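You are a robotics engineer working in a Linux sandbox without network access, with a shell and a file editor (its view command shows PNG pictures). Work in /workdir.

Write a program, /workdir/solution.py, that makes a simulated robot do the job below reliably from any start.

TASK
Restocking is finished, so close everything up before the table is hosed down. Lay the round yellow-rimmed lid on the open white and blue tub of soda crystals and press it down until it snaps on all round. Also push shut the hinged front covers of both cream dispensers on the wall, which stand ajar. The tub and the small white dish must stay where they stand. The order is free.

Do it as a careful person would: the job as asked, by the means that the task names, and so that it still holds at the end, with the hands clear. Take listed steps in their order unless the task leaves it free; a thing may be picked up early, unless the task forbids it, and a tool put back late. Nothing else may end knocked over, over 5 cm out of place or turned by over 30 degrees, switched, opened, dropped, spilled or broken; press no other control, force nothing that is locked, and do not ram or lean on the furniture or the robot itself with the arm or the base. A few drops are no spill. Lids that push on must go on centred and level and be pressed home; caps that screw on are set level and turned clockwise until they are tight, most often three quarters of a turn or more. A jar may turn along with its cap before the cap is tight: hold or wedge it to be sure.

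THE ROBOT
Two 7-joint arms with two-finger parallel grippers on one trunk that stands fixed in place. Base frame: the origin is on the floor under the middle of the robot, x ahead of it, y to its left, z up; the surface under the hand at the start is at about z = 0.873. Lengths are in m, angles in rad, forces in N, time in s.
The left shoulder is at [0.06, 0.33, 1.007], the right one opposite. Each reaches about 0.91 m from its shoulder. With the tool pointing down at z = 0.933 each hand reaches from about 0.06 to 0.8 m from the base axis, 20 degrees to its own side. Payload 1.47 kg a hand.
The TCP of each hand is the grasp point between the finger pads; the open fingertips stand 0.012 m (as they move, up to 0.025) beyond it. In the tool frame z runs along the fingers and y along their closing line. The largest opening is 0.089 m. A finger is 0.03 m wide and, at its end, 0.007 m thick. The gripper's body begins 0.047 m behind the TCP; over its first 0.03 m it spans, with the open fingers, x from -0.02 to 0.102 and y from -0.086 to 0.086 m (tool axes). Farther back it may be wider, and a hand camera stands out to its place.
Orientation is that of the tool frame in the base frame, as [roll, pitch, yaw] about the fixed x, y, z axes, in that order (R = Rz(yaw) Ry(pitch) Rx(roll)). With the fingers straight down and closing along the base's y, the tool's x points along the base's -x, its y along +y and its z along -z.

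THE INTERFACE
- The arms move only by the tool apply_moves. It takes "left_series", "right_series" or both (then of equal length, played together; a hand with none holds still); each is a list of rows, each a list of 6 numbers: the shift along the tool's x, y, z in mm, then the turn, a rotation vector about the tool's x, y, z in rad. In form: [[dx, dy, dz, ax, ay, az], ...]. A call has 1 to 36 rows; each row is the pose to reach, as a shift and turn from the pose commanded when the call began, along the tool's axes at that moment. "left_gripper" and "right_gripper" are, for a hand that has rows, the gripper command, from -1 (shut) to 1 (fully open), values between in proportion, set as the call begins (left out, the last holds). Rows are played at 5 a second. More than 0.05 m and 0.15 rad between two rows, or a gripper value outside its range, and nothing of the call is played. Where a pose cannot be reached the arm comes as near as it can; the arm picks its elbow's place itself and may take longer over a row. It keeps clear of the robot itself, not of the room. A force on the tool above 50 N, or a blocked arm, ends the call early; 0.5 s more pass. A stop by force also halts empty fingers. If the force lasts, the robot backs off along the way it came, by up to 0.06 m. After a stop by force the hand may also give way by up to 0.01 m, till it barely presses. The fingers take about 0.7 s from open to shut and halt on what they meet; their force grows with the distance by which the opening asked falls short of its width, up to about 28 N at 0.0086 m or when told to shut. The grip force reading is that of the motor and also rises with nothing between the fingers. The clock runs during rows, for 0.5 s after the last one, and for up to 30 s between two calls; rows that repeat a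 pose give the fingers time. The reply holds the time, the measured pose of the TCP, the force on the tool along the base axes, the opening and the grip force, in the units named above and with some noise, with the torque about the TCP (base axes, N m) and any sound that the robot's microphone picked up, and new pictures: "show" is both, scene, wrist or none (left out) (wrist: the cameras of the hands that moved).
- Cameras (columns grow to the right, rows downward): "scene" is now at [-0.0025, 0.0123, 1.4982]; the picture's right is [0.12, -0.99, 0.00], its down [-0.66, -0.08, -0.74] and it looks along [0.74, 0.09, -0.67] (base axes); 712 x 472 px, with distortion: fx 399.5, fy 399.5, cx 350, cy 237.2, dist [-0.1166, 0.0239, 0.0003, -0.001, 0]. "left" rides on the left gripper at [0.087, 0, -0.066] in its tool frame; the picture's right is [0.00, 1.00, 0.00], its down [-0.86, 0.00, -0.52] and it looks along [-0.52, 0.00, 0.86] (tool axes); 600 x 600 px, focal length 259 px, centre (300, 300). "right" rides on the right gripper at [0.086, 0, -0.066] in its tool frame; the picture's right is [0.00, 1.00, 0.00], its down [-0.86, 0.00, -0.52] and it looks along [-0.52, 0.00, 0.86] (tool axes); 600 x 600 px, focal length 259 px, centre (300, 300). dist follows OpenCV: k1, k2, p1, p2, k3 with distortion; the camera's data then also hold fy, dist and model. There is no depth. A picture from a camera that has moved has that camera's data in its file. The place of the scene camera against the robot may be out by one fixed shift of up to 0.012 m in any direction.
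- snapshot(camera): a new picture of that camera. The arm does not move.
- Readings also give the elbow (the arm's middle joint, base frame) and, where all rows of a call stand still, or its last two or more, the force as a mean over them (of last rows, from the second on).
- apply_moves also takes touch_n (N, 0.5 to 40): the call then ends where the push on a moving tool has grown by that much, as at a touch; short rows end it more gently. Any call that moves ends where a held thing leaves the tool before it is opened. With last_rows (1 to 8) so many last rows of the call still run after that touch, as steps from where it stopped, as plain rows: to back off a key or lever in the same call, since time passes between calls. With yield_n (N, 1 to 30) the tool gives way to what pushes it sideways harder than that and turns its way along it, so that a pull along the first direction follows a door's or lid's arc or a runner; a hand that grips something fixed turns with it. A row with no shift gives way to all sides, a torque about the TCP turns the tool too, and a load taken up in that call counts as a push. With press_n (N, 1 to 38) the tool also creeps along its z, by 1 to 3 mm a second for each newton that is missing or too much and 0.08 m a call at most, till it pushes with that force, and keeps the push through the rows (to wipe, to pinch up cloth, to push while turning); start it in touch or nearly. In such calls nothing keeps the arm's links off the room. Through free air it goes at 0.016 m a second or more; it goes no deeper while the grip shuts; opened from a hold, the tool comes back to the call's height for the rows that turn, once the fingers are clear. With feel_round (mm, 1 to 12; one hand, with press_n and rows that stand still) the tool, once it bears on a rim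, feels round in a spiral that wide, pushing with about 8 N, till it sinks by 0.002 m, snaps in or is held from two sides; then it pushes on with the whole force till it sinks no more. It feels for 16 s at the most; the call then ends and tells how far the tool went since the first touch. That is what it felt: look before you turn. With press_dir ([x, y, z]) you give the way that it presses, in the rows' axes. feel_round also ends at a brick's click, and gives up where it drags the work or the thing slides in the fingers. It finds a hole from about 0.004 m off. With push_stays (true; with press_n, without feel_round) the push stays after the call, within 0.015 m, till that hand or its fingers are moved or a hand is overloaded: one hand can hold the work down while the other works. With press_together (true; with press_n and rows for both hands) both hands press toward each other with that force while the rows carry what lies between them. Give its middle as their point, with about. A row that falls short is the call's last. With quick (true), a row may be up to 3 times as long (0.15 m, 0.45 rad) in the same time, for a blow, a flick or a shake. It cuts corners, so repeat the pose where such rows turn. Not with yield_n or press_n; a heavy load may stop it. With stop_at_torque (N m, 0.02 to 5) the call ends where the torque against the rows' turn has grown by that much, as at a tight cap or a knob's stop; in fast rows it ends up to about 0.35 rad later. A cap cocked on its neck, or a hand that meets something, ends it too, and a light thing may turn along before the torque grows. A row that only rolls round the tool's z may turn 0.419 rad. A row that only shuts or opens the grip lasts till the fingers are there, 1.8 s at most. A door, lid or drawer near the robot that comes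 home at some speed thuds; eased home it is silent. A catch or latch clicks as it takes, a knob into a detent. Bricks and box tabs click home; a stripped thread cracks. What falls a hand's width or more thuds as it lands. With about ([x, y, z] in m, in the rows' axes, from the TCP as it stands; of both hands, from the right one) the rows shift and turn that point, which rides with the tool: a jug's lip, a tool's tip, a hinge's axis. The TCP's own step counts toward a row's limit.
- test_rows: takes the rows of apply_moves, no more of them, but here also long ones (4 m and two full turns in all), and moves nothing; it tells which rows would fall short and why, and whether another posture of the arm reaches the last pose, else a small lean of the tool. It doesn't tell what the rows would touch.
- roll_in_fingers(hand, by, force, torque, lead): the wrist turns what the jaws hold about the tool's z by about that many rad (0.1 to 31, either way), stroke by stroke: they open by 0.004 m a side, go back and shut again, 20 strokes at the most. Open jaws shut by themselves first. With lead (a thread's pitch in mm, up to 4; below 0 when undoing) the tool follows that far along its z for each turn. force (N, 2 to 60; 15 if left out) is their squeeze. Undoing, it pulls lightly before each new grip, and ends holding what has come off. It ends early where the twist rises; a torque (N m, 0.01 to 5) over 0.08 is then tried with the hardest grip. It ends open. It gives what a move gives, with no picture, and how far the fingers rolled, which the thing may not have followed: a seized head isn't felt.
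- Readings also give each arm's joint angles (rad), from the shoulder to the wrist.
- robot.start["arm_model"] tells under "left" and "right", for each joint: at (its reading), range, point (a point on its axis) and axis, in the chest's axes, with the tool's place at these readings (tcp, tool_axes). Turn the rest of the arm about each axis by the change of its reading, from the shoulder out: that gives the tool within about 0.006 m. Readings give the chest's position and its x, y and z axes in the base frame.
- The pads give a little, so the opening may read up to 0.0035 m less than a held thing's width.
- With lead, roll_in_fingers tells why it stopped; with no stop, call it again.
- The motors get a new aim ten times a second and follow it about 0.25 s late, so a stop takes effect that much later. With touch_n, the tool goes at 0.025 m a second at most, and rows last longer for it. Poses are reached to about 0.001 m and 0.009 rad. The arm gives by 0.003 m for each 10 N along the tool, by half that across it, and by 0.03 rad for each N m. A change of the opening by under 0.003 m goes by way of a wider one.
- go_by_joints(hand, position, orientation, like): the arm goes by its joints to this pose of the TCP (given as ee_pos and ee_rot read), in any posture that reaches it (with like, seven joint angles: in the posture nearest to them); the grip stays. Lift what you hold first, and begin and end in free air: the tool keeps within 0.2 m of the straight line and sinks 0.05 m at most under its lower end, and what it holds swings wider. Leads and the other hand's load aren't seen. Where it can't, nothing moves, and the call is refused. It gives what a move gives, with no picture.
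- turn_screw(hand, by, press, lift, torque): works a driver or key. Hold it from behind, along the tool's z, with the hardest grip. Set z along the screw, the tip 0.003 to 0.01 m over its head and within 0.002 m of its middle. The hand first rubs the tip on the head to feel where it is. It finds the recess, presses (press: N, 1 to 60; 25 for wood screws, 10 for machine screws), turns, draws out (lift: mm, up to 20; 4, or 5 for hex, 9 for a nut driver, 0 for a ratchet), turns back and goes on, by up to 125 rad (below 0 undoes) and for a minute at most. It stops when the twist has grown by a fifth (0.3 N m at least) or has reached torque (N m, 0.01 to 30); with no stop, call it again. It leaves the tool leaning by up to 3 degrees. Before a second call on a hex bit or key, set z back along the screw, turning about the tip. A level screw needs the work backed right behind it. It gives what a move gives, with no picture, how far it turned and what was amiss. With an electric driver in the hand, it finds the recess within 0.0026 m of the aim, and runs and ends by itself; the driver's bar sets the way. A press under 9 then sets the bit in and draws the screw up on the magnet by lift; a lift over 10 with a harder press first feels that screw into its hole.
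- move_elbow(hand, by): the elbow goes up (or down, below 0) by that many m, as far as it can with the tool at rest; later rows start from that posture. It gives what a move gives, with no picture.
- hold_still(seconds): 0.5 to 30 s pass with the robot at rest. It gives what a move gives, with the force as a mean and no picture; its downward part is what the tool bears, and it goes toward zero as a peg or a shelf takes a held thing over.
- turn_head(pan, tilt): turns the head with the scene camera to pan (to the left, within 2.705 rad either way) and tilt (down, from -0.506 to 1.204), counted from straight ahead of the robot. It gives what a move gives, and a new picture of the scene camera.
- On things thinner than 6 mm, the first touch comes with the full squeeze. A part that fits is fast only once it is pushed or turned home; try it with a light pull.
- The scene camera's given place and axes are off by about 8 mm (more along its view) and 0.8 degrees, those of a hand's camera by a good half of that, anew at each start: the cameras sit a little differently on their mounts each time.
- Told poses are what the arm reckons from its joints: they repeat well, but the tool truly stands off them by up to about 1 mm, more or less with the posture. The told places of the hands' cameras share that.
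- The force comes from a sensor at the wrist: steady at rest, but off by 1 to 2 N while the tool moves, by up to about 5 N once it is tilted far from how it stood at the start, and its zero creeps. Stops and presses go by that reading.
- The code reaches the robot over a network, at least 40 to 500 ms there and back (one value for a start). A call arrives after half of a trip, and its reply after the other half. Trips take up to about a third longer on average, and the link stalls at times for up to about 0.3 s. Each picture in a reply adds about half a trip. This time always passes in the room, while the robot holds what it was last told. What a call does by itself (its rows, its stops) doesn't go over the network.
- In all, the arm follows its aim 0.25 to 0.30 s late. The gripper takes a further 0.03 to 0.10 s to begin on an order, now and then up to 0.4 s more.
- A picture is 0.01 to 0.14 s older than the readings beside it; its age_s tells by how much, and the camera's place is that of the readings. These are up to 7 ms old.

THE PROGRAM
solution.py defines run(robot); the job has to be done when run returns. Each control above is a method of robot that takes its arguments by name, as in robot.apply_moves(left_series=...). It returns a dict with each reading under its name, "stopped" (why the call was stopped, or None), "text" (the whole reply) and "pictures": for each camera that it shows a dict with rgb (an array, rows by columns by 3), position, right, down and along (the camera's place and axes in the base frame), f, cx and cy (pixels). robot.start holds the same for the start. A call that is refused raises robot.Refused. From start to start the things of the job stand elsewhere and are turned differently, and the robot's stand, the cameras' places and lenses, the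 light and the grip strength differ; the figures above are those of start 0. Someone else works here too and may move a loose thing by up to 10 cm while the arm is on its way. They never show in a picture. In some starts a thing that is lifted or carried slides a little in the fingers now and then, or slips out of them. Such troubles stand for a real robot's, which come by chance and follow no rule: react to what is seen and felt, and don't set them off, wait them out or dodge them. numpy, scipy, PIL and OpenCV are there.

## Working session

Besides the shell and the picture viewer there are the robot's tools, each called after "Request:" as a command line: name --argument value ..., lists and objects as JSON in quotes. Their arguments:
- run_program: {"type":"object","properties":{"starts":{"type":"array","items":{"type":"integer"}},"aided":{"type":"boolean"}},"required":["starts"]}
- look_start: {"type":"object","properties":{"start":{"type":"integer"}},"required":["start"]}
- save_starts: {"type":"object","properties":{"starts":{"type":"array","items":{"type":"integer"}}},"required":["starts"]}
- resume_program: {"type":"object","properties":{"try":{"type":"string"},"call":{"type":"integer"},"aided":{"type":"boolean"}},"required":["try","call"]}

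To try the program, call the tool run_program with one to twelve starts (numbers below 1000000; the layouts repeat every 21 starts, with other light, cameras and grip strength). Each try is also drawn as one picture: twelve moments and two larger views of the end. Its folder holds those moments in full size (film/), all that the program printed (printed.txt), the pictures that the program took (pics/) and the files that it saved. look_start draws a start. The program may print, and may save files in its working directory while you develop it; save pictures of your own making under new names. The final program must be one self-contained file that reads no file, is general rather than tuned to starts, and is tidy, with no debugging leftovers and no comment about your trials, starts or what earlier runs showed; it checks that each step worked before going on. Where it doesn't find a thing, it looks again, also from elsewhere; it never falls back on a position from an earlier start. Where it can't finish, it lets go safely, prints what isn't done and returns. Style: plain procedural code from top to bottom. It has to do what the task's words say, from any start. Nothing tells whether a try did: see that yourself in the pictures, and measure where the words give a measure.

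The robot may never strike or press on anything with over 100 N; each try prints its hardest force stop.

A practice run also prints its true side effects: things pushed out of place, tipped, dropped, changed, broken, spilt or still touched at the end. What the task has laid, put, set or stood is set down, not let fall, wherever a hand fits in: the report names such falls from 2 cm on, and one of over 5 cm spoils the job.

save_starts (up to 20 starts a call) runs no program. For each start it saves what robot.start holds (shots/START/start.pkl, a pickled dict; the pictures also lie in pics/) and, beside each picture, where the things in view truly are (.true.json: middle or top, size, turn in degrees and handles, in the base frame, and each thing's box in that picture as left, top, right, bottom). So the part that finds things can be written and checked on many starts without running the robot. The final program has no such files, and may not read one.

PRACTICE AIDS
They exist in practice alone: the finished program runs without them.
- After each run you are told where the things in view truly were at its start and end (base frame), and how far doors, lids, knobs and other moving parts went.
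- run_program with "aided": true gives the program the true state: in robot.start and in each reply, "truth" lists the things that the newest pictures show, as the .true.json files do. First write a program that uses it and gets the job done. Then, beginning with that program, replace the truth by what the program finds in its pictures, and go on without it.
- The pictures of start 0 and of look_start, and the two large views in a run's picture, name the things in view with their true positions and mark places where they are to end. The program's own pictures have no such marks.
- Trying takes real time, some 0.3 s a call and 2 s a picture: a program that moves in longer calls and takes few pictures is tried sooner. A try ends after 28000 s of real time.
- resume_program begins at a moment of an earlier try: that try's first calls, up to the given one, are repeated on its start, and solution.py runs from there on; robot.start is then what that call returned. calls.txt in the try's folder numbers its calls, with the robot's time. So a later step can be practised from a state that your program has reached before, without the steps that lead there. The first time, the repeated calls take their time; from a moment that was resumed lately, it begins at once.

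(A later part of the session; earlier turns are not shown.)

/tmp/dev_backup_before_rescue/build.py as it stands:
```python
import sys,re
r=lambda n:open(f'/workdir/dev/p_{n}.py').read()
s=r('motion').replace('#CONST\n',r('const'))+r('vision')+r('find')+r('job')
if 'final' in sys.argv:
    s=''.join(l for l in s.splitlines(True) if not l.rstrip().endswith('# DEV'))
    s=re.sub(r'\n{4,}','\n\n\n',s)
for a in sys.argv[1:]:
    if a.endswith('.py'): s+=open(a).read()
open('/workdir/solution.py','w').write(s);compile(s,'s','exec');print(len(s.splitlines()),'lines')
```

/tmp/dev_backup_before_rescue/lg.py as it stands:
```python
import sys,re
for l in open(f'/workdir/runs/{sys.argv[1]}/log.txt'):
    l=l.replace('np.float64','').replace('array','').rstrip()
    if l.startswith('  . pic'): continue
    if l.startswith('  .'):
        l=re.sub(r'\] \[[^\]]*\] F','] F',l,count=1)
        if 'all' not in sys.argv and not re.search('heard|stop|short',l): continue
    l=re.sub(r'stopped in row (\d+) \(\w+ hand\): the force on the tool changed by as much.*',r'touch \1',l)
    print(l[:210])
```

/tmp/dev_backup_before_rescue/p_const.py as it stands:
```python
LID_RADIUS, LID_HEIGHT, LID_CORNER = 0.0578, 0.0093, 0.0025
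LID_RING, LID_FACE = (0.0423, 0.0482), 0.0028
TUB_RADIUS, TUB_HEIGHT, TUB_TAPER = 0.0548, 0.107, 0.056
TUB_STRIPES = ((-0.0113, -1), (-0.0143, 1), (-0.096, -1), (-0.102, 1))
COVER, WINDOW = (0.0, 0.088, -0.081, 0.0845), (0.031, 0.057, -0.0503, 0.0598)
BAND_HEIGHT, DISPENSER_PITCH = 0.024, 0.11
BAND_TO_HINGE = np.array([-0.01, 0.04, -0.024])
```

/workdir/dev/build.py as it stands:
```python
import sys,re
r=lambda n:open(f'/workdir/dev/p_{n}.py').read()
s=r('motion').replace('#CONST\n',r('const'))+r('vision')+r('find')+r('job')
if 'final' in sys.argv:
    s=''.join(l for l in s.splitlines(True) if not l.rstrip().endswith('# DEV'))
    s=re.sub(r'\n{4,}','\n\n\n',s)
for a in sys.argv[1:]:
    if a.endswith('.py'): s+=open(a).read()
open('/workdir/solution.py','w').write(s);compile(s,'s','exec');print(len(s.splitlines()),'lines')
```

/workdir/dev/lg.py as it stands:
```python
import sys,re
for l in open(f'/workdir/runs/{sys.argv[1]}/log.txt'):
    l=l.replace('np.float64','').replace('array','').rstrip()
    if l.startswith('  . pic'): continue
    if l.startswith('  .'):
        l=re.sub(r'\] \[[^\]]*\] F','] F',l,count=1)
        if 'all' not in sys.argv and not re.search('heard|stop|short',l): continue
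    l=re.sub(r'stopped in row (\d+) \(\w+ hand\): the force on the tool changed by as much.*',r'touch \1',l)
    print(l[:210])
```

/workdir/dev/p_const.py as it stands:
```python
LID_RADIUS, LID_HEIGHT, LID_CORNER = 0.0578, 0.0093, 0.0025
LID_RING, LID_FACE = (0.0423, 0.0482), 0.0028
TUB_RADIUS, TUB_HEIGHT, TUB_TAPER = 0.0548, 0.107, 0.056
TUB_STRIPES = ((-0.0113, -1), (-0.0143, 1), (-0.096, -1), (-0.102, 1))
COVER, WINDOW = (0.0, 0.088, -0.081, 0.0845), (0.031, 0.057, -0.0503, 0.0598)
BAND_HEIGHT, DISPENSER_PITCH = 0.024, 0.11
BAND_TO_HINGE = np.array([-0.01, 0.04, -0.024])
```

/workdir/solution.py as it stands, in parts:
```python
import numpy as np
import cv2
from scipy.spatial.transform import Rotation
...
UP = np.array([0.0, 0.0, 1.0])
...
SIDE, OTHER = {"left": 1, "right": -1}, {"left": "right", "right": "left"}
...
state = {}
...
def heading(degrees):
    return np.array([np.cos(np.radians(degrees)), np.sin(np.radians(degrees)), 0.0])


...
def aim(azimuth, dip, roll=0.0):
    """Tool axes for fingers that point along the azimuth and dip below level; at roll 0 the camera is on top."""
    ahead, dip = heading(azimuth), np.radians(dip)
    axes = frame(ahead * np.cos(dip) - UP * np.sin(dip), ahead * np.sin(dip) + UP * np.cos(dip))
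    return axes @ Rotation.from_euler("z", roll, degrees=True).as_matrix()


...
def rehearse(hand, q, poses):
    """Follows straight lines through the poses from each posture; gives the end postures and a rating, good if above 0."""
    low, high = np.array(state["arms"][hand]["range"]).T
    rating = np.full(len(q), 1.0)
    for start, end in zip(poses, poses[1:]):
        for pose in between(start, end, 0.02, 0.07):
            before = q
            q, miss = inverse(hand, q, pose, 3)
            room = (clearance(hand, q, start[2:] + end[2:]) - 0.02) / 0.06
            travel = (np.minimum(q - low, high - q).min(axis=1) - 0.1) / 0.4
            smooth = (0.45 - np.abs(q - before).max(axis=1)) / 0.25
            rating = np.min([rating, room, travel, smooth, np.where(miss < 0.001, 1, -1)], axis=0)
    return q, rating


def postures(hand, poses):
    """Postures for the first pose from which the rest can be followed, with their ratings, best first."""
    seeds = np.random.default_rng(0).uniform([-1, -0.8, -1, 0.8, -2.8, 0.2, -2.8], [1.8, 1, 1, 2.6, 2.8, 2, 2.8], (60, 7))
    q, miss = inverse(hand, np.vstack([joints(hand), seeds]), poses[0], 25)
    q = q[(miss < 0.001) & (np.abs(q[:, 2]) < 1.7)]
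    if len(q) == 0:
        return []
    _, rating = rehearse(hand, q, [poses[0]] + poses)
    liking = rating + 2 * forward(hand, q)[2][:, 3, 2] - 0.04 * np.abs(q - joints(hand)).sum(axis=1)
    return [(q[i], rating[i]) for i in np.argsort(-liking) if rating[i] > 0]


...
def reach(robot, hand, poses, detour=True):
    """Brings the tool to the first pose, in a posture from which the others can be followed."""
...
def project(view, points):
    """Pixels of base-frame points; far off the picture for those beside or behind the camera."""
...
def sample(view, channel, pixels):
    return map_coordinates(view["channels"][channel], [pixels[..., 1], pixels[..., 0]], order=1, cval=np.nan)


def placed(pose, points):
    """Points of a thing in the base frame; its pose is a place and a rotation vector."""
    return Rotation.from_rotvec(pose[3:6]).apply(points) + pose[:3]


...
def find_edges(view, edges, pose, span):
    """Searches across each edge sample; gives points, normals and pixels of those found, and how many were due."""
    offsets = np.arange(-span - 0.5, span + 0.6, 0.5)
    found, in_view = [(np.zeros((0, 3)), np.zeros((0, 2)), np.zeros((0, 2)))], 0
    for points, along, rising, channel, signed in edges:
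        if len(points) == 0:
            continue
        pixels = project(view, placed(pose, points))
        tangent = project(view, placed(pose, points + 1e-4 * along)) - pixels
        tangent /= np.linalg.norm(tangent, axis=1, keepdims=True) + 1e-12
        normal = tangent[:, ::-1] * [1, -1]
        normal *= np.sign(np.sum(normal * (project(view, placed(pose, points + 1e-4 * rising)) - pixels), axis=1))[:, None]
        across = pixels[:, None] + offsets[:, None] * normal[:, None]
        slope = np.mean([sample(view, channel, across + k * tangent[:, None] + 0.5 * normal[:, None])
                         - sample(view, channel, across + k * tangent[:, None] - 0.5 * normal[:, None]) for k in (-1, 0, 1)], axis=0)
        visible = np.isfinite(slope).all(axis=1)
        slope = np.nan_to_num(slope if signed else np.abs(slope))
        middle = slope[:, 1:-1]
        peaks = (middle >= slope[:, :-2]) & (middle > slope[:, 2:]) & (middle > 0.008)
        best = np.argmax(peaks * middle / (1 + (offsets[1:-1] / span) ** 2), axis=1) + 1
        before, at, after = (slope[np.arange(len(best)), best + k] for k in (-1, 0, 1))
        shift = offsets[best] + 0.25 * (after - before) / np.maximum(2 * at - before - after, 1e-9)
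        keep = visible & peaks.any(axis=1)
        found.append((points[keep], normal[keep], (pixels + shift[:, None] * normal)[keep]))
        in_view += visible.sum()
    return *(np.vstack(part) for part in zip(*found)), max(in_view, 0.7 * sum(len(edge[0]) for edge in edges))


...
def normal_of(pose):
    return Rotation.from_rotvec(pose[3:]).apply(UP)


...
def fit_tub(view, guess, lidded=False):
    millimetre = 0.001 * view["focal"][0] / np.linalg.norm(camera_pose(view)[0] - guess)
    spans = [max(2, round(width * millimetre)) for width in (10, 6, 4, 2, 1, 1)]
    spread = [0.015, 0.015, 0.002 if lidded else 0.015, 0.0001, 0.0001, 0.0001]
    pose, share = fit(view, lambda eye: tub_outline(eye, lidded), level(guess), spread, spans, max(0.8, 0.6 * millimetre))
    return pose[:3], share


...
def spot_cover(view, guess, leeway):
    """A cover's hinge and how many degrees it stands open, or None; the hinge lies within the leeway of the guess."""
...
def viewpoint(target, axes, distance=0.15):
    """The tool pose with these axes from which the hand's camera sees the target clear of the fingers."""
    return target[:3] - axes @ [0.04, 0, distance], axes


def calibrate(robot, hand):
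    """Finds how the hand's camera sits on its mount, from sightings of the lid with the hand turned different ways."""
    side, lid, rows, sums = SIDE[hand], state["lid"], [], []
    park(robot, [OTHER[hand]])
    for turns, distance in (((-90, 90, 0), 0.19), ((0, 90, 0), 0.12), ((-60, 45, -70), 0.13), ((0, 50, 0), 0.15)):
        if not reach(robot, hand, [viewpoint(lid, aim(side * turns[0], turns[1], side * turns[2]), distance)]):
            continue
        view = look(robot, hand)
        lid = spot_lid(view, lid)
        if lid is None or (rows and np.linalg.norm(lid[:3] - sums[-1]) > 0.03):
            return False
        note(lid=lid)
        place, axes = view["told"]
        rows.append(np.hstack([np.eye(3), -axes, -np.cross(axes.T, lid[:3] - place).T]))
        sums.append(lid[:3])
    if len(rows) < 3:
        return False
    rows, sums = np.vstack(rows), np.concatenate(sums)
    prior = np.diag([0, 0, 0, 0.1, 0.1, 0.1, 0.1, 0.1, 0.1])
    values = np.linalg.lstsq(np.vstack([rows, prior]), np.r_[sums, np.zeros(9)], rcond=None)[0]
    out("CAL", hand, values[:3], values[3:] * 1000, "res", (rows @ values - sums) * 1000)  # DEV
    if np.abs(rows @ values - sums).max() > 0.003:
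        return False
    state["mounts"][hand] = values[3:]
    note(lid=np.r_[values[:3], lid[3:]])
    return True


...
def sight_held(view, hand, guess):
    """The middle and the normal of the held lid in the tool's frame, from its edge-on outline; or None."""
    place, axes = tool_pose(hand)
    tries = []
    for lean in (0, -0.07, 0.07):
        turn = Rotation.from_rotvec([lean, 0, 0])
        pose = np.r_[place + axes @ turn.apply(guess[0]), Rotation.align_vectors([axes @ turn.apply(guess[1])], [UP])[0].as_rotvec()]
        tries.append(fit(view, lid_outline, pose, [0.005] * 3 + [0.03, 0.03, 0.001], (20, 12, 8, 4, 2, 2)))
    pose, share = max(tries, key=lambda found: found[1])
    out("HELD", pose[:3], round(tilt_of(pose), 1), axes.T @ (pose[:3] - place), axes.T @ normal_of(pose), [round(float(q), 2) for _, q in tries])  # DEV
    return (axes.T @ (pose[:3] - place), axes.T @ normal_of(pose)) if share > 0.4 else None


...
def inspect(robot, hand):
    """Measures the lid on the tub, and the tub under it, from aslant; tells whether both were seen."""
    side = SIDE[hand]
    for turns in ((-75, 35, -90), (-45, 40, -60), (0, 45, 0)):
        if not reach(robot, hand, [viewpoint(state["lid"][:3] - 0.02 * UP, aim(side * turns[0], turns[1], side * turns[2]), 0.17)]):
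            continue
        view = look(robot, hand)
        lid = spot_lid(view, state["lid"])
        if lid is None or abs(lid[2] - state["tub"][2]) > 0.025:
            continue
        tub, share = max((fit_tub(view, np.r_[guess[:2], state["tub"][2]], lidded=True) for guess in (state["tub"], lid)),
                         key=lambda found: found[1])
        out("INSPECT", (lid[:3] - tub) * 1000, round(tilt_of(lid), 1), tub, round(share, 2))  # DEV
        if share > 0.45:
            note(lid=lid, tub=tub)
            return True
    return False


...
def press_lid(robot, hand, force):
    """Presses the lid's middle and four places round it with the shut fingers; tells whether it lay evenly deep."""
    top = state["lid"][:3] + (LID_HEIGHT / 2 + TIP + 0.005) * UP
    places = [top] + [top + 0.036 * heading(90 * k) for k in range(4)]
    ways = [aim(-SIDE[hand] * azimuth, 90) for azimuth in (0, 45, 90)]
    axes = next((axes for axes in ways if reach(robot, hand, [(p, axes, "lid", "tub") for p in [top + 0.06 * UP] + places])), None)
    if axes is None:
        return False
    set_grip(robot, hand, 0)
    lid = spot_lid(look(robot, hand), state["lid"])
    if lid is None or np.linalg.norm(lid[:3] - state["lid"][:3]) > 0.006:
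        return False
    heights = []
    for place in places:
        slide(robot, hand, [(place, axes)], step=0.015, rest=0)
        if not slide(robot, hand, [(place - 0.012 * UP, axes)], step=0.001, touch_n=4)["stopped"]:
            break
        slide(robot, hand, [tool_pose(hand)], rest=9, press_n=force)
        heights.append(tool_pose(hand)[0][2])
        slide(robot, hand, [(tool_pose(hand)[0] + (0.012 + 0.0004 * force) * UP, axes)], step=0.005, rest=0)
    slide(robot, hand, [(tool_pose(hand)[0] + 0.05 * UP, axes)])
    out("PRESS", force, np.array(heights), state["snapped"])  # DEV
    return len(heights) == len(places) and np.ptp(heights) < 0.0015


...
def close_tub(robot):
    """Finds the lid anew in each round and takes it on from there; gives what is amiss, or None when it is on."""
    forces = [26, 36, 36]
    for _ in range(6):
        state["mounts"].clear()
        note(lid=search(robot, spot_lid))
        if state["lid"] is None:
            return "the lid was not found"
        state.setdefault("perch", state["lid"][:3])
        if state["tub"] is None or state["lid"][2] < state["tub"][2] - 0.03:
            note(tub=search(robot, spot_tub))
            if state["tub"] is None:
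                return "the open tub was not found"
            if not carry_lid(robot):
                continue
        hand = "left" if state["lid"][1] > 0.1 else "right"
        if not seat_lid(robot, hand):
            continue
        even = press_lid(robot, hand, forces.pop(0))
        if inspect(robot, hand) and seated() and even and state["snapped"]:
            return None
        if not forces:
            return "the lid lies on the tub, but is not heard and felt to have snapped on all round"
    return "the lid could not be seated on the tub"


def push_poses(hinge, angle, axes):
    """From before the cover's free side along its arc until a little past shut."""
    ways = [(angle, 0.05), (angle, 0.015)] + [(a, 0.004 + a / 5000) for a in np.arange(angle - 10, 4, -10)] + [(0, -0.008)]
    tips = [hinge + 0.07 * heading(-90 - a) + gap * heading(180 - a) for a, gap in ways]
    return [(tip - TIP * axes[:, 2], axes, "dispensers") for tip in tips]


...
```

```bash
cd /workdir && cat dev/h4.py; ls runs/017_start17 runs/017_start17/film; python dev/lg.py 017_start17 | cut -c1-200 | head -80
```

```text
_lay = lay_lid


def lay_lid(robot, hand, azimuth, roll):
    if not state.get("dropped"):
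        state["dropped"] = True
        share = (state["perch"][0] * 1e5) % 1
        start, end = tool_pose(hand), lay_poses(state["tub"], azimuth, roll)[0]
        out("DROP at", share)
        slide(robot, hand, [(start[0] + share * 0.9 * (end[0] - start[0]), start[1])], step=0.012)
        set_grip(robot, hand, 0.04)
        set_grip(robot, hand, 0)
    return _lay(robot, hand, azimuth, roll)


def shut_cover(robot, colour):
    return True
runs/017_start17:
calls.txt
film
film.png
log.txt
pics
printed.txt
solution.py

runs/017_start17/film:
00_0s.png
01_11s.png
02_13s.png
03_21s.png
04_33s.png
05_47s.png
06_54s.png
07_67s.png
08_71s.png
09_81s.png
10_94s.png
11_101s.png
pairs [((0.0014448738289113661), {'green': ([0.8265, 0.3881, 1.3117]), 'blue': ([0.8265, 0.2787, 1.3119])})]
lid [ 0.3826  0.1623  0.9201  0.0069 -0.0202 -0.    ] 1.0 1
tub [0.5358 0.464  0.9905] 0.86 6
lid [ 0.3645  0.1451  0.9117  0.0045  0.0035 -0.    ] 1.0 2
lid [ 0.3652  0.1554  0.9113  0.0079 -0.0027 -0.    ] 1.0 3
lid [ 0.3668  0.1563  0.9141  0.0025 -0.0058 -0.    ] 1.0 1
CAL right [0.37   0.15   0.9133] [ 4.946  -2.6584 -3.9669  1.6516  1.6696  0.7931] res [ 0.0941  0.0761 -0.2921  0.1664 -0.0966  0.0867 -0.2605  0.0205  0.2054]
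PLAN ((0.7059606059107558), ('right', 90, 90, 90))
lid [ 0.371   0.1504  0.9126  0.001  -0.01   -0.    ] 1.0 1
lid [ 0.3698  0.1503  0.9126  0.0037 -0.0068  0.    ] 0.85 1
DROP at 0.6710784156530281
lid [ 0.4691  0.3795  0.8771  0.0461 -0.09   -0.    ] 0.43 5
lid [ 0.4716  0.3825  0.8734  0.0431 -0.1114  0.    ] 0.42 5
lid [ 0.5243  0.3954  0.7967  0.006  -0.21    0.    ] 0.27 3
lid [ 0.5119  0.4314  0.9816 -0.1402  0.1209  0.    ] 0.39 8
lid [ 0.4481  0.3622  0.8974  0.1334  0.0122 -0.    ] 0.4 8
lid [ 0.4463  0.3473  0.8872 -0.0086 -0.0743 -0.    ] 0.39 10
lid [ 0.6637 -0.5908  0.8444  0.1277 -0.1418  0.    ] 0.2 9
lid [ 0.4447  0.3491  0.8903  0.0382 -0.0271 -0.    ] 0.44 12
```

View /workdir/runs/017_start17/film.png

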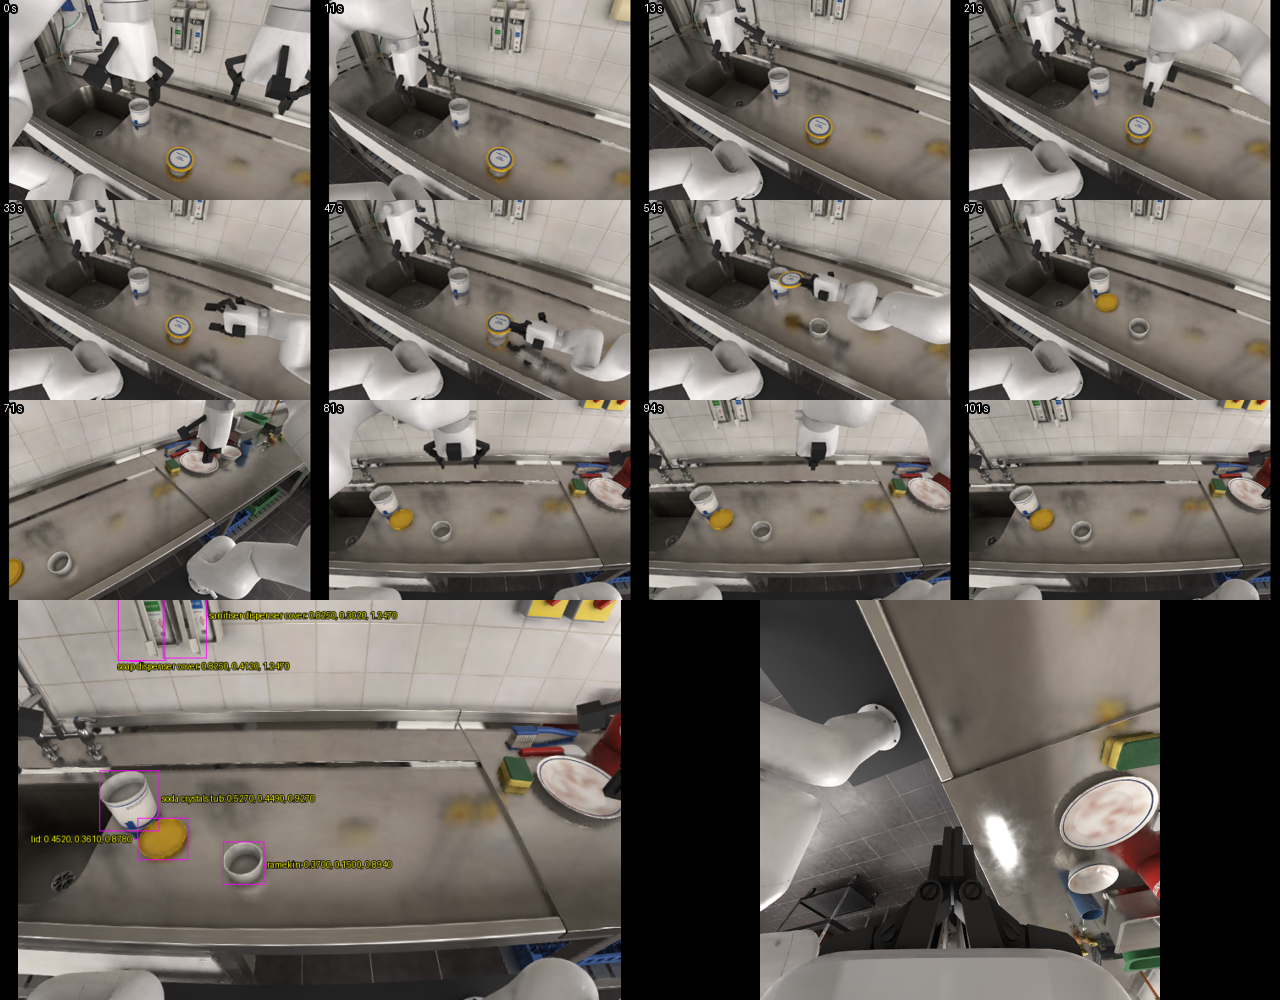

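```bash
cd /workdir && for s in 6 9 11; do echo == $s; python dev/lg.py 017_start$s | cut -c1-180; cat runs/017_start$s/printed.txt | tail -3; done
```

```text
== 6
pairs [((0.00023519741065492145), {'green': ([0.8499, 0.3775, 1.2847]), 'blue': ([0.8499, 0.268 , 1.2866])})]
lid [ 0.3883  0.1479  0.9061 -0.0036 -0.0108  0.    ] 1.0 2
tub [0.4366 0.3792 0.9721] 0.7 6
lid [ 0.3718  0.1555  0.9237 -0.0069 -0.0013 -0.    ] 1.0 7
lid [ 0.3772  0.1493  0.9229 -0.0044  0.005  -0.    ] 1.0 1
lid [ 0.3734  0.142   0.9217 -0.004   0.0075 -0.    ] 0.99 1
CAL right [0.3713 0.1497 0.9141] [-0.5977  0.013  10.8764 -0.8269  0.3656  0.2666] res [-0.0273 -0.0338 -0.3625 -0.0103 -0.1105  0.3928  0.0377  0.1444 -0.0303]
PLAN ((0.7367169197945325), ('right', 90, 90, 90))
lid [ 0.3713  0.1493  0.9139 -0.0042 -0.0001 -0.    ] 1.0 1
lid [ 0.3713  0.1497  0.9144 -0.0006  0.0032 -0.    ] 0.76 1
DROP at 0.7144945365362219
tub [0.4242 0.3864 0.9814] 0.72 1
HELD [0.4237 0.3903 1.0187] 17.5 [0.0041 0.0054 0.0766] [ 0.1164 -0.9875  0.1058] [0.05, 0.19, 0.12]
tub [0.4288 0.3916 0.9819] 0.7 1
HELD [0.4283 0.3885 1.0065] 29.4 [0.004  0.0189 0.0716] [ 0.0141 -0.9423  0.3344] [0.15, 0.66, 0.14]
lid [ 0.4261  0.3948  0.9802 -0.0069  0.0182 -0.    ] 1.0 1
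lid [ 0.424   0.3933  0.9796 -0.0062 -0.0139  0.    ] 1.0 1
lid [ 0.4242  0.3926  0.9787 -0.0131 -0.0039 -0.    ] 1.0 1
lid [ 0.4247  0.3931  0.9786 -0.0126 -0.0039 -0.    ] 1.0 1
CAL left [0.4259 0.3928 0.9798] [ 0.6881 -1.447  -1.0358  0.5224 -1.0854 -0.6928] res [ 0.1573 -0.0632 -0.4412  0.0422 -0.0492  0.1074 -0.03   -0.03    0.3517 -0.1695  0.1423 -0.01
lid [ 0.4264  0.3925  0.9798 -0.0075 -0.0039 -0.    ] 0.98 1
INSPECT [-0.1414 -0.6767 -1.3048] 0.5 [0.4265 0.3932 0.9811] 0.65
lid [ 0.4259  0.3926  0.9791 -0.0064 -0.0114  0.    ] 0.95 1
  . 106.3 apply l [0.4267, 0.3923, 1.0092] F [0.1, 0.1, 1.4] w 0.0 touch 8
  . 109.0 apply l [0.4271, 0.3924, 1.0073] F [-7.3, -0.3, 25.7] w 0.0 heard: snap
  . 114.4 apply l [0.4625, 0.3923, 1.0077] F [0.4, 0.2, 0.7] w 0.0 touch 10
  . 122.6 apply l [0.4261, 0.4287, 1.008] F [0.7, -0.1, 0.7] w 0.0 touch 9
  . 130.7 apply l [0.3906, 0.3925, 1.0078] F [0.8, 0.6, 1.0] w 0.0 touch 9
  . 139.0 apply l [0.4265, 0.3567, 1.008] F [0.7, 0.2, 1.2] w 0.0 touch 10
PRESS 26 [1.0073 1.0076 1.0074 1.0073 1.0073] True
lid [ 0.4287  0.3928  0.9785 -0.0081 -0.0035  0.    ] 0.98 1
INSPECT [-0.1315 -0.4197 -2.3744] 0.5 [0.4288 0.3933 0.9809] 0.63
The lid is snapped on and both covers are shut.
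== 9
pairs [((0.004614472512225533), {'green': ([0.8162, 0.0151, 1.2984]), 'blue': ([ 0.8162, -0.0942,  1.299 ])})]
lid [ 0.3652 -0.2476  0.919   0.006  -0.0073  0.    ] 1.0 3
tub [0.4693 0.0596 0.9873] 0.9 6
lid [ 0.3722 -0.2507  0.9117  0.002  -0.0021  0.    ] 1.0 1
lid [ 0.3695 -0.2502  0.9118  0.0024 -0.0106 -0.    ] 1.0 1
lid [ 0.3704 -0.2487  0.9114  0.0016  0.0047 -0.    ] 1.0 1
lid [ 0.3712 -0.2502  0.9113  0.0091  0.0016 -0.    ] 0.99 1
CAL right [ 0.3712 -0.2493  0.9135] [-0.8092 -0.3906 -2.197  -0.1713 -0.473  -0.1686] res [-0.0702 -0.0158  0.064   0.1578 -0.014   0.0298 -0.0449  0.0907 -0.0798 -0.0427 -0.0609 -
PLAN ((0.7023487985148652), ('right', 90, 90, 90))
lid [ 0.3698 -0.2488  0.9139 -0.0056  0.0085  0.    ] 1.0 1
lid [ 0.3707 -0.2483  0.9135 -0.0041  0.0118 -0.    ] 0.89 1
DROP at 0.9244194361381233
tub [0.4808 0.064  0.9815] 0.66 1
HELD [0.4809 0.0583 1.0045] 34.9 [0.0051 0.0238 0.0709] [ 0.0524 -0.9046  0.423 ] [0.22, 0.78, 0.18]
tub [0.4796 0.0662 0.9813] 0.73 1
HELD [0.4811 0.0714 1.03  ] 5.6 [0.0051 0.0192 0.0735] [ 0.0509 -0.9362  0.3478] [0.82, 0.3, 0.82]
lid [ 0.4815  0.0659  0.9834 -0.0555 -0.0106 -0.    ] 1.0 1
INSPECT [-0.0525  1.0603  2.5034] 3.2 [0.4816 0.0649 0.9809] 0.8
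lid [ 0.4823  0.0648  0.9811  0.0005  0.0077 -0.    ] 1.0 1
INSPECT [ 0.4629 -0.1413 -0.0814] 0.4 [0.4818 0.065  0.9812] 0.79
lid [ 0.4815  0.0652  0.98    0.0054 -0.0099 -0.    ] 0.92 1
  . 121.2 apply r [0.4821, 0.0648, 1.0106] F [-0.1, 0.3, 0.8] w 0.0 touch 9
  . 124.1 apply r [0.4824, 0.0655, 1.009] F [-6.8, -6.1, 25.9] w 0.0 heard: snap
  . 130.4 apply r [0.5188, 0.0652, 1.0093] F [-0.4, 0.2, 0.9] w 0.0 touch 11
  . 139.8 apply r [0.4827, 0.1011, 1.0095] F [-0.2, 0.3, 1.2] w 0.0 touch 10
  . 149.0 apply r [0.4463, 0.0647, 1.0093] F [-0.2, 0.2, 1.1] w 0.0 touch 11
  . 158.2 apply r [0.4826, 0.0291, 1.0094] F [-0.2, 0.0, 0.9] w 0.0 touch 10
PRESS 26 [1.009  1.0089 1.009  1.009  1.0089] True
lid [ 0.4837  0.0666  0.9796  0.0018  0.0082 -0.    ] 0.99 1
INSPECT [ 0.3548  0.0142 -1.4676] 0.5 [0.4833 0.0666 0.9811] 0.8
The lid is snapped on and both covers are shut.
== 11
pairs [((0.0035436011073034642), {'green': ([ 0.8079, -0.0794,  1.3036]), 'blue': ([ 0.8079, -0.1887,  1.306 ])})]
lid [ 0.3617 -0.3456  0.9278  0.0072 -0.0048 -0.    ] 0.99 2
tub [ 0.5243 -0.2178  0.9937] 0.8 6
lid [ 0.3683 -0.3477  0.919   0.0019  0.0057 -0.    ] 1.0 1
lid [ 0.3713 -0.3486  0.9188  0.0001 -0.0006 -0.    ] 1.0 1
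lid [ 0.3698 -0.3524  0.9185  0.0027  0.0079 -0.    ] 1.0 1
lid [ 0.3681 -0.3487  0.919   0.0059  0.006  -0.    ] 1.0 1
CAL right [ 0.3694 -0.3497  0.9142] [ 0.95   -0.7202  4.9907 -0.3052  0.3756  0.2217] res [ 0.0527 -0.0094 -0.1979  0.0992 -0.0808  0.0484 -0.0926  0.1258  0.1041 -0.0594 -0.0355  
PLAN ((0.7173664518247441), ('right', 90, 90, 90))
lid [ 0.3694 -0.3503  0.9148 -0.0014  0.0059 -0.    ] 0.97 1
lid [ 0.3701 -0.3503  0.9148  0.      0.0083 -0.    ] 0.88 1
DROP at 0.678542937785096
tub [ 0.5269 -0.219   0.9809] 0.8 1
HELD [ 0.5295 -0.2199  1.0105] 25.9 [-0.0027  0.0151  0.0717] [-0.007  -0.9623  0.272 ] [0.74, 0.77, 0.28]
tub [ 0.527  -0.2183  0.9806] 0.83 1
HELD [ 0.5278 -0.2124  1.0257] 9.8 [-0.0021  0.0149  0.0716] [-0.0071 -0.9629  0.2699] [0.72, 0.73, 0.71]
lid [ 0.5275 -0.2186  0.9806  0.0032  0.0084  0.    ] 1.0 1
INSPECT [ 0.3795  0.1434 -0.1208] 0.5 [ 0.5272 -0.2188  0.9807] 0.89
lid [ 0.5273 -0.2181  0.9808  0.0012  0.0023  0.    ] 0.97 1
  . 101.0 apply r [0.5272, -0.2182, 1.0093] F [0.2, -0.2, 1.0] w 0.0 heard: snap touch 8
  . 110.2 apply r [0.5635, -0.2181, 1.0095] F [0.2, -0.1, 0.8] w 0.0 touch 9
  . 119.8 apply r [0.5279, -0.1828, 1.0091] F [0.3, 0.2, 0.8] w 0.0 touch 10
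  . 129.1 apply r [0.4918, -0.2186, 1.0093] F [0.5, -0.1, 0.9] w 0.0 touch 9
  . 138.6 apply r [0.5278, -0.2544, 1.0095] F [0.7, 0.4, 0.9] w 0.0 touch 10
PRESS 26 [1.0089 1.0091 1.0088 1.0088 1.0089] True
lid [ 0.5307 -0.2179  0.9809  0.0028  0.0094 -0.    ] 1.0 1
INSPECT [ 0.4723 -0.1974  0.1792] 0.6 [ 0.5302 -0.2177  0.9807] 0.88
The lid is snapped on and both covers are shut.
```

```bash
cd /workdir && cp -r dev /tmp/dev_backup_before_tidy && python dev/build.py final && awk 'length>125 {print FILENAME": "FNR": "length}' solution.py | wc -l && awk 'length>125 {print FNR": "$0}' solution.py; python -m pyflakes solution.py 2>&1 | head; grep -n "out(\|log(\|DEV" solution.py
```

```text
996 lines
11
284:     """Edge samples about the middle of the lid: points, direction along, side on which the channel is higher, channel, signed."""
356:                          - sample(view, channel, across + k * tangent[:, None] - 0.5 * normal[:, None]) for k in (-1, 0, 1)], axis=0)
630:     return [(place - 0.04 * toward + 0.12 * UP, axes, "lid"), (place - 0.03 * tilt @ toward, axes, *near), (place, axes, *near),
631:             (place + 0.03 * UP, aim(azimuth, 10 + max(lean, 0), roll), *near), (place + 0.11 * UP, aim(azimuth, 5, roll), *near)]
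710:         pose = np.r_[place + axes @ turn.apply(guess[0]), Rotation.align_vectors([axes @ turn.apply(guess[1])], [UP])[0].as_rotvec()]
764:         if abs(normal_of(state["lid"]) @ heading(azimuth)) > 0.05 or np.linalg.norm(fingers - route[-1], axis=1).min() < 0.078:
833:         if not reach(robot, hand, [viewpoint(state["lid"][:3] - 0.02 * UP, aim(side * turns[0], turns[1], side * turns[2]), 0.17)]):
874:     axes = next((axes for axes in ways if reach(robot, hand, [(p, axes, "lid", "tub") for p in [top + 0.06 * UP] + places])), None)
944:         if not any(reach(robot, hand, [(guess + BAND_TO_HINGE + offset, aim(-SIDE[hand] * azimuth, -15), "dispensers")]) for azimuth in (0, 20)):
951:         found = spot_cover(view, band + BAND_TO_HINGE, (0.009, 0.024, 0.002)) if np.linalg.norm(band - guess) < 0.025 else None
971:         ways = [push_poses(hinge, max(angle, 0), aim(np.degrees(np.arctan2(toward[1], toward[0])), dip)) for dip in (2, -12, -24)]
python3.13: No module named pyflakes
```

```bash
cd /workdir && python dev/sm.py 015 | cut -c1-420; tail -5 runs/015_start3012/calls.txt; cat dev/sm.py
```

```text
3012 plan0.6(right,90,90,90)) calr0.5 held(0,1,71|0.81) held(0,1,71|0.79) insp(-0.1,1.1,-1.5,t0.2|0.75) !snap press26T insp(0.4,0.7,-2.6,t0.2|0.77) cov38|0.74 !thud cov3|0.95 cov41|0.77 cov-0|0.91
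3013 plan0.8(right,90,90,90)) calr0.2 held(-0,3,72|0.83) held(0,3,71|0.83) insp(-0.0,1.3,3.3,t3.3|0.75) insp(0.6,-0.4,0.9,t0.4|0.78) !snap press26T insp(0.5,-0.4,0.9,t0.4|0.77) cov42|0.74 !thud cov1|0.82 cov48|0.79 !thud cov0|0.88
3014 plan0.8(right,90,90,90)) calr0.3 held(0,0,73|0.76) held(1,1,72|0.73) insp(-0.3,0.8,-0.7,t0.2|0.89) !snap press26T insp(-0.3,1.1,-1.9,t0.2|0.89) cov40|0.78 !thud cov-0|0.85 cov49|0.86 !thud cov0|0.82
3015 plan0.8(right,90,90,90)) calr0.1 TUB 0.36 7 held(-0,2,70|0.92) TUB 0.56 6 held(-0,2,70|0.85) held(-0,1,70|0.86) call0.4 insp(-0.4,-1.4,-0.6,t0.7|0.88) !snap press26T insp(-0.3,-1.0,-1.5,t0.7|0.89) cov38|0.79 cov2|0.79 cov48|0.81 !thud cov-0|0.86
3016 plan0.7(right,90,90,90)) calr0.5 held(-0,-3,73|0.71) held(0,-2,73|0.80) insp(0.5,-0.4,0.2,t0.5|0.92) !snap press26T insp(0.5,0.1,-1.3,t0.5|0.91) cov38|0.84 !thud cov2|0.88 cov48|0.88 !thud cov-0|0.96
3017 plan0.5(right,90,90,90)) calr0.2 held(1,0,72|0.77) insp(0.9,-1.3,1.3,t0.8|0.77) !snap press26T insp(0.8,-1.6,0.6,t0.8|0.78) cov48|0.75 !thud cov1|0.82 cov48|0.84 !thud cov-1|0.92
3018 plan0.7(right,90,90,90)) calr0.2 held(1,-1,72|0.87) held(1,-0,72|0.88) call0.2 insp(0.6,0.0,-0.2,t0.3|0.93) !snap press26T insp(0.4,-0.1,-1.2,t0.3|0.92) cov40|0.80 !thud cov-1|0.98 cov45|0.85 !thud cov0|0.97
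3019 plan0.6(right,90,90,90)) calr0.2 held(-0,-0,72|0.77) held(-0,0,72|0.80) insp(-0.2,-0.4,0.7,t0.2|0.80) !snap press26T insp(0.0,-0.4,-0.7,t0.2|0.78) cov45|0.80 !thud cov2|0.85 cov48|0.88 !thud cov1|0.94
3020 plan0.6(right,90,90,90)) calr0.1 held(0,1,72|0.77) held(1,1,72|0.79) call0.8 insp(-0.2,-0.4,-0.2,t0.4|0.78) !snap press26T insp(0.0,-0.1,-1.5,t0.4|0.82) cov41|0.74 !thud cov1|0.92 cov49|0.83 !thud cov0|0.86
3021 plan0.9(right,90,90,90)) calr0.3 held(-0,-1,73|0.88) TUB 0.55 7 held(-1,-0,73|0.86) insp(0.2,0.2,-0.3,t0.5|0.68) !snap press26T insp(0.1,0.6,-1.4,t0.5|0.68) cov39|0.89 !thud cov-0|0.93 cov49|0.88 !thud cov-0|0.94
3022 plan0.8(right,90,90,90)) calr0.3 held(1,1,71|0.83) held(1,1,71|0.82) call0.6 insp(0.6,-0.2,0.8,t2.7|0.76) insp(-0.1,-0.7,-0.9,t0.4|0.77) !snap press26T insp(-0.2,-0.2,-1.0,t0.5|0.75) cov44|0.87 !thud cov1|0.92 cov44|0.83 !thud cov-1|0.93
3023 plan0.8(right,90,90,90)) calr0.6 held(1,-0,72|0.91) held(1,-1,72|0.84) insp(0.4,0.0,0.3,t0.3|0.91) !snap press26T insp(0.2,0.3,-1.0,t0.3|0.93) cov41|0.81 !thud cov1|0.90 cov49|0.89 !thud cov2|0.94
79 162.8 s apply_moves
80 164.6 s apply_moves
81 164.6 s snapshot
82 170.1 s go_by_joints
83 171.4 s hold_still
import sys,re,glob
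for d in sorted(glob.glob(f'/workdir/runs/{sys.argv[1]}_*')):
    L=open(d+'/log.txt').read().replace('np.float64','').split('\n');o=[]
    for l in L:
        n=lambda:[float(x) for x in re.findall(r'-?\d+\.\d*(?:e-?\d+)?',l)]
        if l.startswith('PLAN'):o.append('plan%.1f%s'%(n()[0] if n() else 0,re.sub(r"[' ]",'',l[l.rfind("('"):])))
        if l.startswith('CAL'):o.append('cal%s%.1f'%(l[4],max(map(abs,n()[9:]))))
        if l.startswith('HELD'):v=n();o.append('held(%.0f,%.0f,%.0f|%.2f)'%(v[4]*1e3,v[5]*1e3,v[6]*1e3,max(v[-3:])))
        if l.startswith('INSPECT'):v=n();o.append('insp(%.1f,%.1f,%.1f,t%.1f|%.2f)'%(*v[:4],v[-1]))
        if l.startswith('PRESS'):o.append('press'+l.split()[1]+l.split()[-1][0])
        if l.startswith('cover'):v=n();o.append('cov%.0f|%.2f'%(v[3],v[4]))
        if l.startswith('tub') and (not n() or n()[-1]<.58):o.append('TUB'+l[-7:])
        if l.startswith('lid') and (not n() or n()[-1]<.74):o.append('LID'+l[-7:])
        if l.startswith('refused'):o.append(l[:80])
        if 'stopped' in l and 'changed by as much' not in l:o.append('STOP '+l[l.index('stopped'):][:90])
        if 'short' in l:o.append('SHORT')
        if 'heard' in l:o.append('!'+re.search(r'heard: (\w+)',l)[1])
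    print(d.split('start')[-1],*o)
```

```bash
cd /workdir && cat > /tmp/edit.py <<'EOF'
def sub(name, old, new):
    p=f'/workdir/dev/p_{name}.py'; s=open(p).read()
    assert s.count(old)==1,(name,old,s.count(old))
    open(p,'w').write(s.replace(old,new))

sub('motion','import numpy as np\n','''"""Snaps the lid onto the tub of soda crystals and pushes the covers of both wall dispensers shut.

The head camera finds the things roughly and the hand cameras measure them from near by, by fitting their outlines.
The lid is pinched at its edge, hooked over the tub's rim, let down and pressed home with the shut fingers.
Lengths are in m; angles are in degrees, except for those of joints and rotation vectors.
"""
import numpy as np
''')
open('/workdir/dev/p_const.py','w').write('''
# The lid; the radii of the blue ring on its label, and the label's height over the lid's middle.
LID_RADIUS, LID_HEIGHT, LID_CORNER = 0.0578, 0.0093, 0.0025
LID_RING, LID_FACE = (0.0423, 0.0482), 0.0028

# The tub; the edges of its blue stripes as height from the rim and the side on which the blue lies.
TUB_RADIUS, TUB_HEIGHT, TUB_TAPER = 0.0548, 0.107, 0.056
TUB_STRIPES = ((-0.0113, -1), (-0.0143, 1), (-0.096, -1), (-0.102, 1))

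# A dispenser: its cover and the window in it (near, far, low, high from the hinge), and its bottle's coloured band.
COVER, WINDOW = (0.0, 0.088, -0.081, 0.0845), (0.031, 0.057, -0.0503, 0.0598)
BAND_HEIGHT, DISPENSER_PITCH = 0.024, 0.11
BAND_TO_HINGE = np.array([-0.01, 0.04, -0.024])

# The last readings and what has been found so far.
''')
sub('motion','''    """Follows straight lines through the poses from each posture; gives the end postures and a rating, good if above 0."""
''','''    """Follows straight lines through the poses from each posture; gives the end postures and a rating, good above 0.

    A pose is a place and axes, followed by the names of the things that the hand may come near to there."""
''')
sub('motion','''    seeds = np.random.default_rng(0).uniform([-1, -0.8, -1, 0.8, -2.8, 0.2, -2.8], [1.8, 1, 1, 2.6, 2.8, 2, 2.8], (60, 7))
''','''    least, most = [-1, -0.8, -1, 0.8, -2.8, 0.2, -2.8], [1.8, 1, 1, 2.6, 2.8, 2, 2.8]
    seeds = np.random.default_rng(0).uniform(least, most, (60, 7))
''')
sub('vision','''    """Edge samples about the middle of the lid: points, direction along, side on which the channel is higher, channel, signed."""
''','''    """Edge samples about the middle of the lid.

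    Each edge is: points, direction along it, side on which the channel is higher, channel, whether that side counts."""
''')
sub('vision','''        normal *= np.sign(np.sum(normal * (project(view, placed(pose, points + 1e-4 * rising)) - pixels), axis=1))[:, None]
        across = pixels[:, None] + offsets[:, None] * normal[:, None]
        slope = np.mean([sample(view, channel, across + k * tangent[:, None] + 0.5 * normal[:, None])
                         - sample(view, channel, across + k * tangent[:, None] - 0.5 * normal[:, None]) for k in (-1, 0, 1)], axis=0)
''','''        uphill = project(view, placed(pose, points + 1e-4 * rising)) - pixels
        normal *= np.sign(np.sum(normal * uphill, axis=1))[:, None]
        across, half = pixels[:, None] + offsets[:, None] * normal[:, None], 0.5 * normal[:, None]
        slope = np.mean([sample(view, channel, strip + half) - sample(view, channel, strip - half)
                         for strip in (across - tangent[:, None], across, across + tangent[:, None])], axis=0)
''')
sub('job','''    return [(place - 0.04 * toward + 0.12 * UP, axes, "lid"), (place - 0.03 * tilt @ toward, axes, *near), (place, axes, *near),
            (place + 0.03 * UP, aim(azimuth, 10 + max(lean, 0), roll), *near), (place + 0.11 * UP, aim(azimuth, 5, roll), *near)]
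''','''    return [(place - 0.04 * toward + 0.12 * UP, axes, "lid"),
            (place - 0.03 * tilt @ toward, axes, *near),
            (place, axes, *near),
            (place + 0.03 * UP, aim(azimuth, 10 + max(lean, 0), roll), *near),
            (place + 0.11 * UP, aim(azimuth, 5, roll), *near)]
''')
sub('job','''        turn = Rotation.from_rotvec([lean, 0, 0])
        pose = np.r_[place + axes @ turn.apply(guess[0]), Rotation.align_vectors([axes @ turn.apply(guess[1])], [UP])[0].as_rotvec()]
''','''        middle, normal = Rotation.from_rotvec([lean, 0, 0]).apply(guess) @ axes.T
        pose = np.r_[place + middle, Rotation.align_vectors([normal], [UP])[0].as_rotvec()]
''')
sub('job','''        if abs(normal_of(state["lid"]) @ heading(azimuth)) > 0.05 or np.linalg.norm(fingers - route[-1], axis=1).min() < 0.078:
''','''        askew = abs(normal_of(state["lid"]) @ heading(azimuth)) > 0.05
        if askew or np.linalg.norm(fingers - route[-1], axis=1).min() < 0.078:
''')
sub('job','''    for turns in ((-75, 35, -90), (-45, 40, -60), (0, 45, 0)):
        if not reach(robot, hand, [viewpoint(state["lid"][:3] - 0.02 * UP, aim(side * turns[0], turns[1], side * turns[2]), 0.17)]):
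''','''    for azimuth, dip, roll in ((-75, 35, -90), (-45, 40, -60), (0, 45, 0)):
        axes = aim(side * azimuth, dip, side * roll)
        if not reach(robot, hand, [viewpoint(state["lid"][:3] - 0.02 * UP, axes, 0.17)]):
''')
sub('job','''    for turns, distance in (((-90, 90, 0), 0.19), ((0, 90, 0), 0.12), ((-60, 45, -70), 0.13), ((0, 50, 0), 0.15)):
        if not reach(robot, hand, [viewpoint(lid, aim(side * turns[0], turns[1], side * turns[2]), distance)]):
''','''    for azimuth, dip, roll, distance in ((-90, 90, 0, 0.19), (0, 90, 0, 0.12), (-60, 45, -70, 0.13), (0, 50, 0, 0.15)):
        if not reach(robot, hand, [viewpoint(lid, aim(side * azimuth, dip, side * roll), distance)]):
''')
sub('job','''        tub, share = max((fit_tub(view, np.r_[guess[:2], state["tub"][2]], lidded=True) for guess in (state["tub"], lid)),
                         key=lambda found: found[1])
''','''        tries = [fit_tub(view, np.r_[guess[:2], state["tub"][2]], lidded=True) for guess in (state["tub"], lid)]
        tub, share = max(tries, key=lambda found: found[1])
''')
sub('job','''    ways = [aim(-SIDE[hand] * azimuth, 90) for azimuth in (0, 45, 90)]
    axes = next((axes for axes in ways if reach(robot, hand, [(p, axes, "lid", "tub") for p in [top + 0.06 * UP] + places])), None)
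    if axes is None:
        return False
''','''    for azimuth in (0, 45, 90):
        axes = aim(-SIDE[hand] * azimuth, 90)
        if reach(robot, hand, [(place, axes, "lid", "tub") for place in [top + 0.06 * UP] + places]):
            break
    else:
        return False
''')
sub('job','''        if not any(reach(robot, hand, [(guess + BAND_TO_HINGE + offset, aim(-SIDE[hand] * azimuth, -15), "dispensers")]) for azimuth in (0, 20)):
''','''        poses = [(guess + BAND_TO_HINGE + offset, aim(-SIDE[hand] * azimuth, -15), "dispensers") for azimuth in (0, 20)]
        if not any(reach(robot, hand, [pose]) for pose in poses):
''')
sub('job','''        found = spot_cover(view, band + BAND_TO_HINGE, (0.009, 0.024, 0.002)) if np.linalg.norm(band - guess) < 0.025 else None
        if found is not None:
            return found
''','''        if np.linalg.norm(band - guess) < 0.025:
            found = spot_cover(view, band + BAND_TO_HINGE, (0.009, 0.024, 0.002))
            if found is not None:
                return found
''')
sub('job','''        ways = [push_poses(hinge, max(angle, 0), aim(np.degrees(np.arctan2(toward[1], toward[0])), dip)) for dip in (2, -12, -24)]
''','''        azimuth = np.degrees(np.arctan2(toward[1], toward[0]))
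        ways = [push_poses(hinge, max(angle, 0), aim(azimuth, dip)) for dip in (2, -12, -24)]
''')
sub('job','return "the lid was not found"','return "the lid is not on the tub, as it was not found right way up"')
EOF
python /tmp/edit.py && python dev/build.py final && awk 'length>120 {print FNR": "length": "$0}' solution.py; head -40 solution.py; tail -c 300 solution.py | cat -A | tail -3
```

```text
1026 lines
246: 121:             "centre": np.array([picture["cx"], picture["cy"]]) - 0.5, "dist": np.array(picture.get("dist", np.zeros(5)))}
447: 123:             place = camera_pose(view)[0] + middle * (LID_RING[1] if channel == "blue" else LID_RADIUS) / np.sin(half_angle)
458: 122:     pose, share = fit(view, lambda eye: tub_outline(eye, lidded), level(guess), spread, spans, max(0.8, 0.6 * millimetre))
495: 122:     """For each patch of that colour in an upright picture, the sight lines to its top and bottom, scaled to 1 m ahead."""
594: 122:     """Looks round with the head, then with each hand from two places, until the thing is spotted; None if it never is."""
676: 121:         for pick, lay in ((90, 90), (90, 75), (105, 105), (75, 75), (105, 90), (90, 60), (75, 60), (60, 60), (120, 105)):
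784: 122:     """The right hand's azimuth for a squeeze across the lid that misses the dish, with both hands' poses and postures."""
800: 121:     route = np.array([np.r_[lid[:2], height], lid, np.r_[lid[:2], height], np.r_[perch[:2], height], perch + 0.002 * UP])
962: 123:     ways = [(angle, 0.05), (angle, 0.015)] + [(a, 0.004 + a / 5000) for a in np.arange(angle - 10, 4, -10)] + [(0, -0.008)]
"""Snaps the lid onto the tub of soda crystals and pushes the covers of both wall dispensers shut.

The head camera finds the things roughly and the hand cameras measure them from near by, by fitting their outlines.
The lid is pinched at its edge, hooked over the tub's rim, let down and pressed home with the shut fingers.
Lengths are in m; angles are in degrees, except for those of joints and rotation vectors.
"""
import numpy as np
import cv2
from scipy.spatial.transform import Rotation
from scipy.optimize import least_squares
from scipy.ndimage import map_coordinates

UP = np.array([0.0, 0.0, 1.0])
HANDS = ("left", "right")
SIDE, OTHER = {"left": 1, "right": -1}, {"left": "right", "right": "left"}
TABLE_Z = 0.873
MAX_OPENING, FINGER_WIDTH, TIP = 0.0889, 0.03, 0.024

# The lid; the radii of the blue ring on its label, and the label's height over the lid's middle.
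LID_RADIUS, LID_HEIGHT, LID_CORNER = 0.0578, 0.0093, 0.0025
LID_RING, LID_FACE = (0.0423, 0.0482), 0.0028

# The tub; the edges of its blue stripes as height from the rim and the side on which the blue lies.
TUB_RADIUS, TUB_HEIGHT, TUB_TAPER = 0.0548, 0.107, 0.056
TUB_STRIPES = ((-0.0113, -1), (-0.0143, 1), (-0.096, -1), (-0.102, 1))

# A dispenser: its cover and the window in it (near, far, low, high from the hinge), and its bottle's coloured band.
COVER, WINDOW = (0.0, 0.088, -0.081, 0.0845), (0.031, 0.057, -0.0503, 0.0598)
BAND_HEIGHT, DISPENSER_PITCH = 0.024, 0.11
BAND_TO_HINGE = np.array([-0.01, 0.04, -0.024])

# The last readings and what has been found so far.
state = {}


def unit(v):
    return np.asarray(v, float) / np.linalg.norm(v)


def heading(degrees):
    park(robot)$
    undone = [words for words in undone if words]$
    print("Not done: " + "; ".join(undone) + "." if undone else "The lid is snapped on and both covers are shut.")$
```

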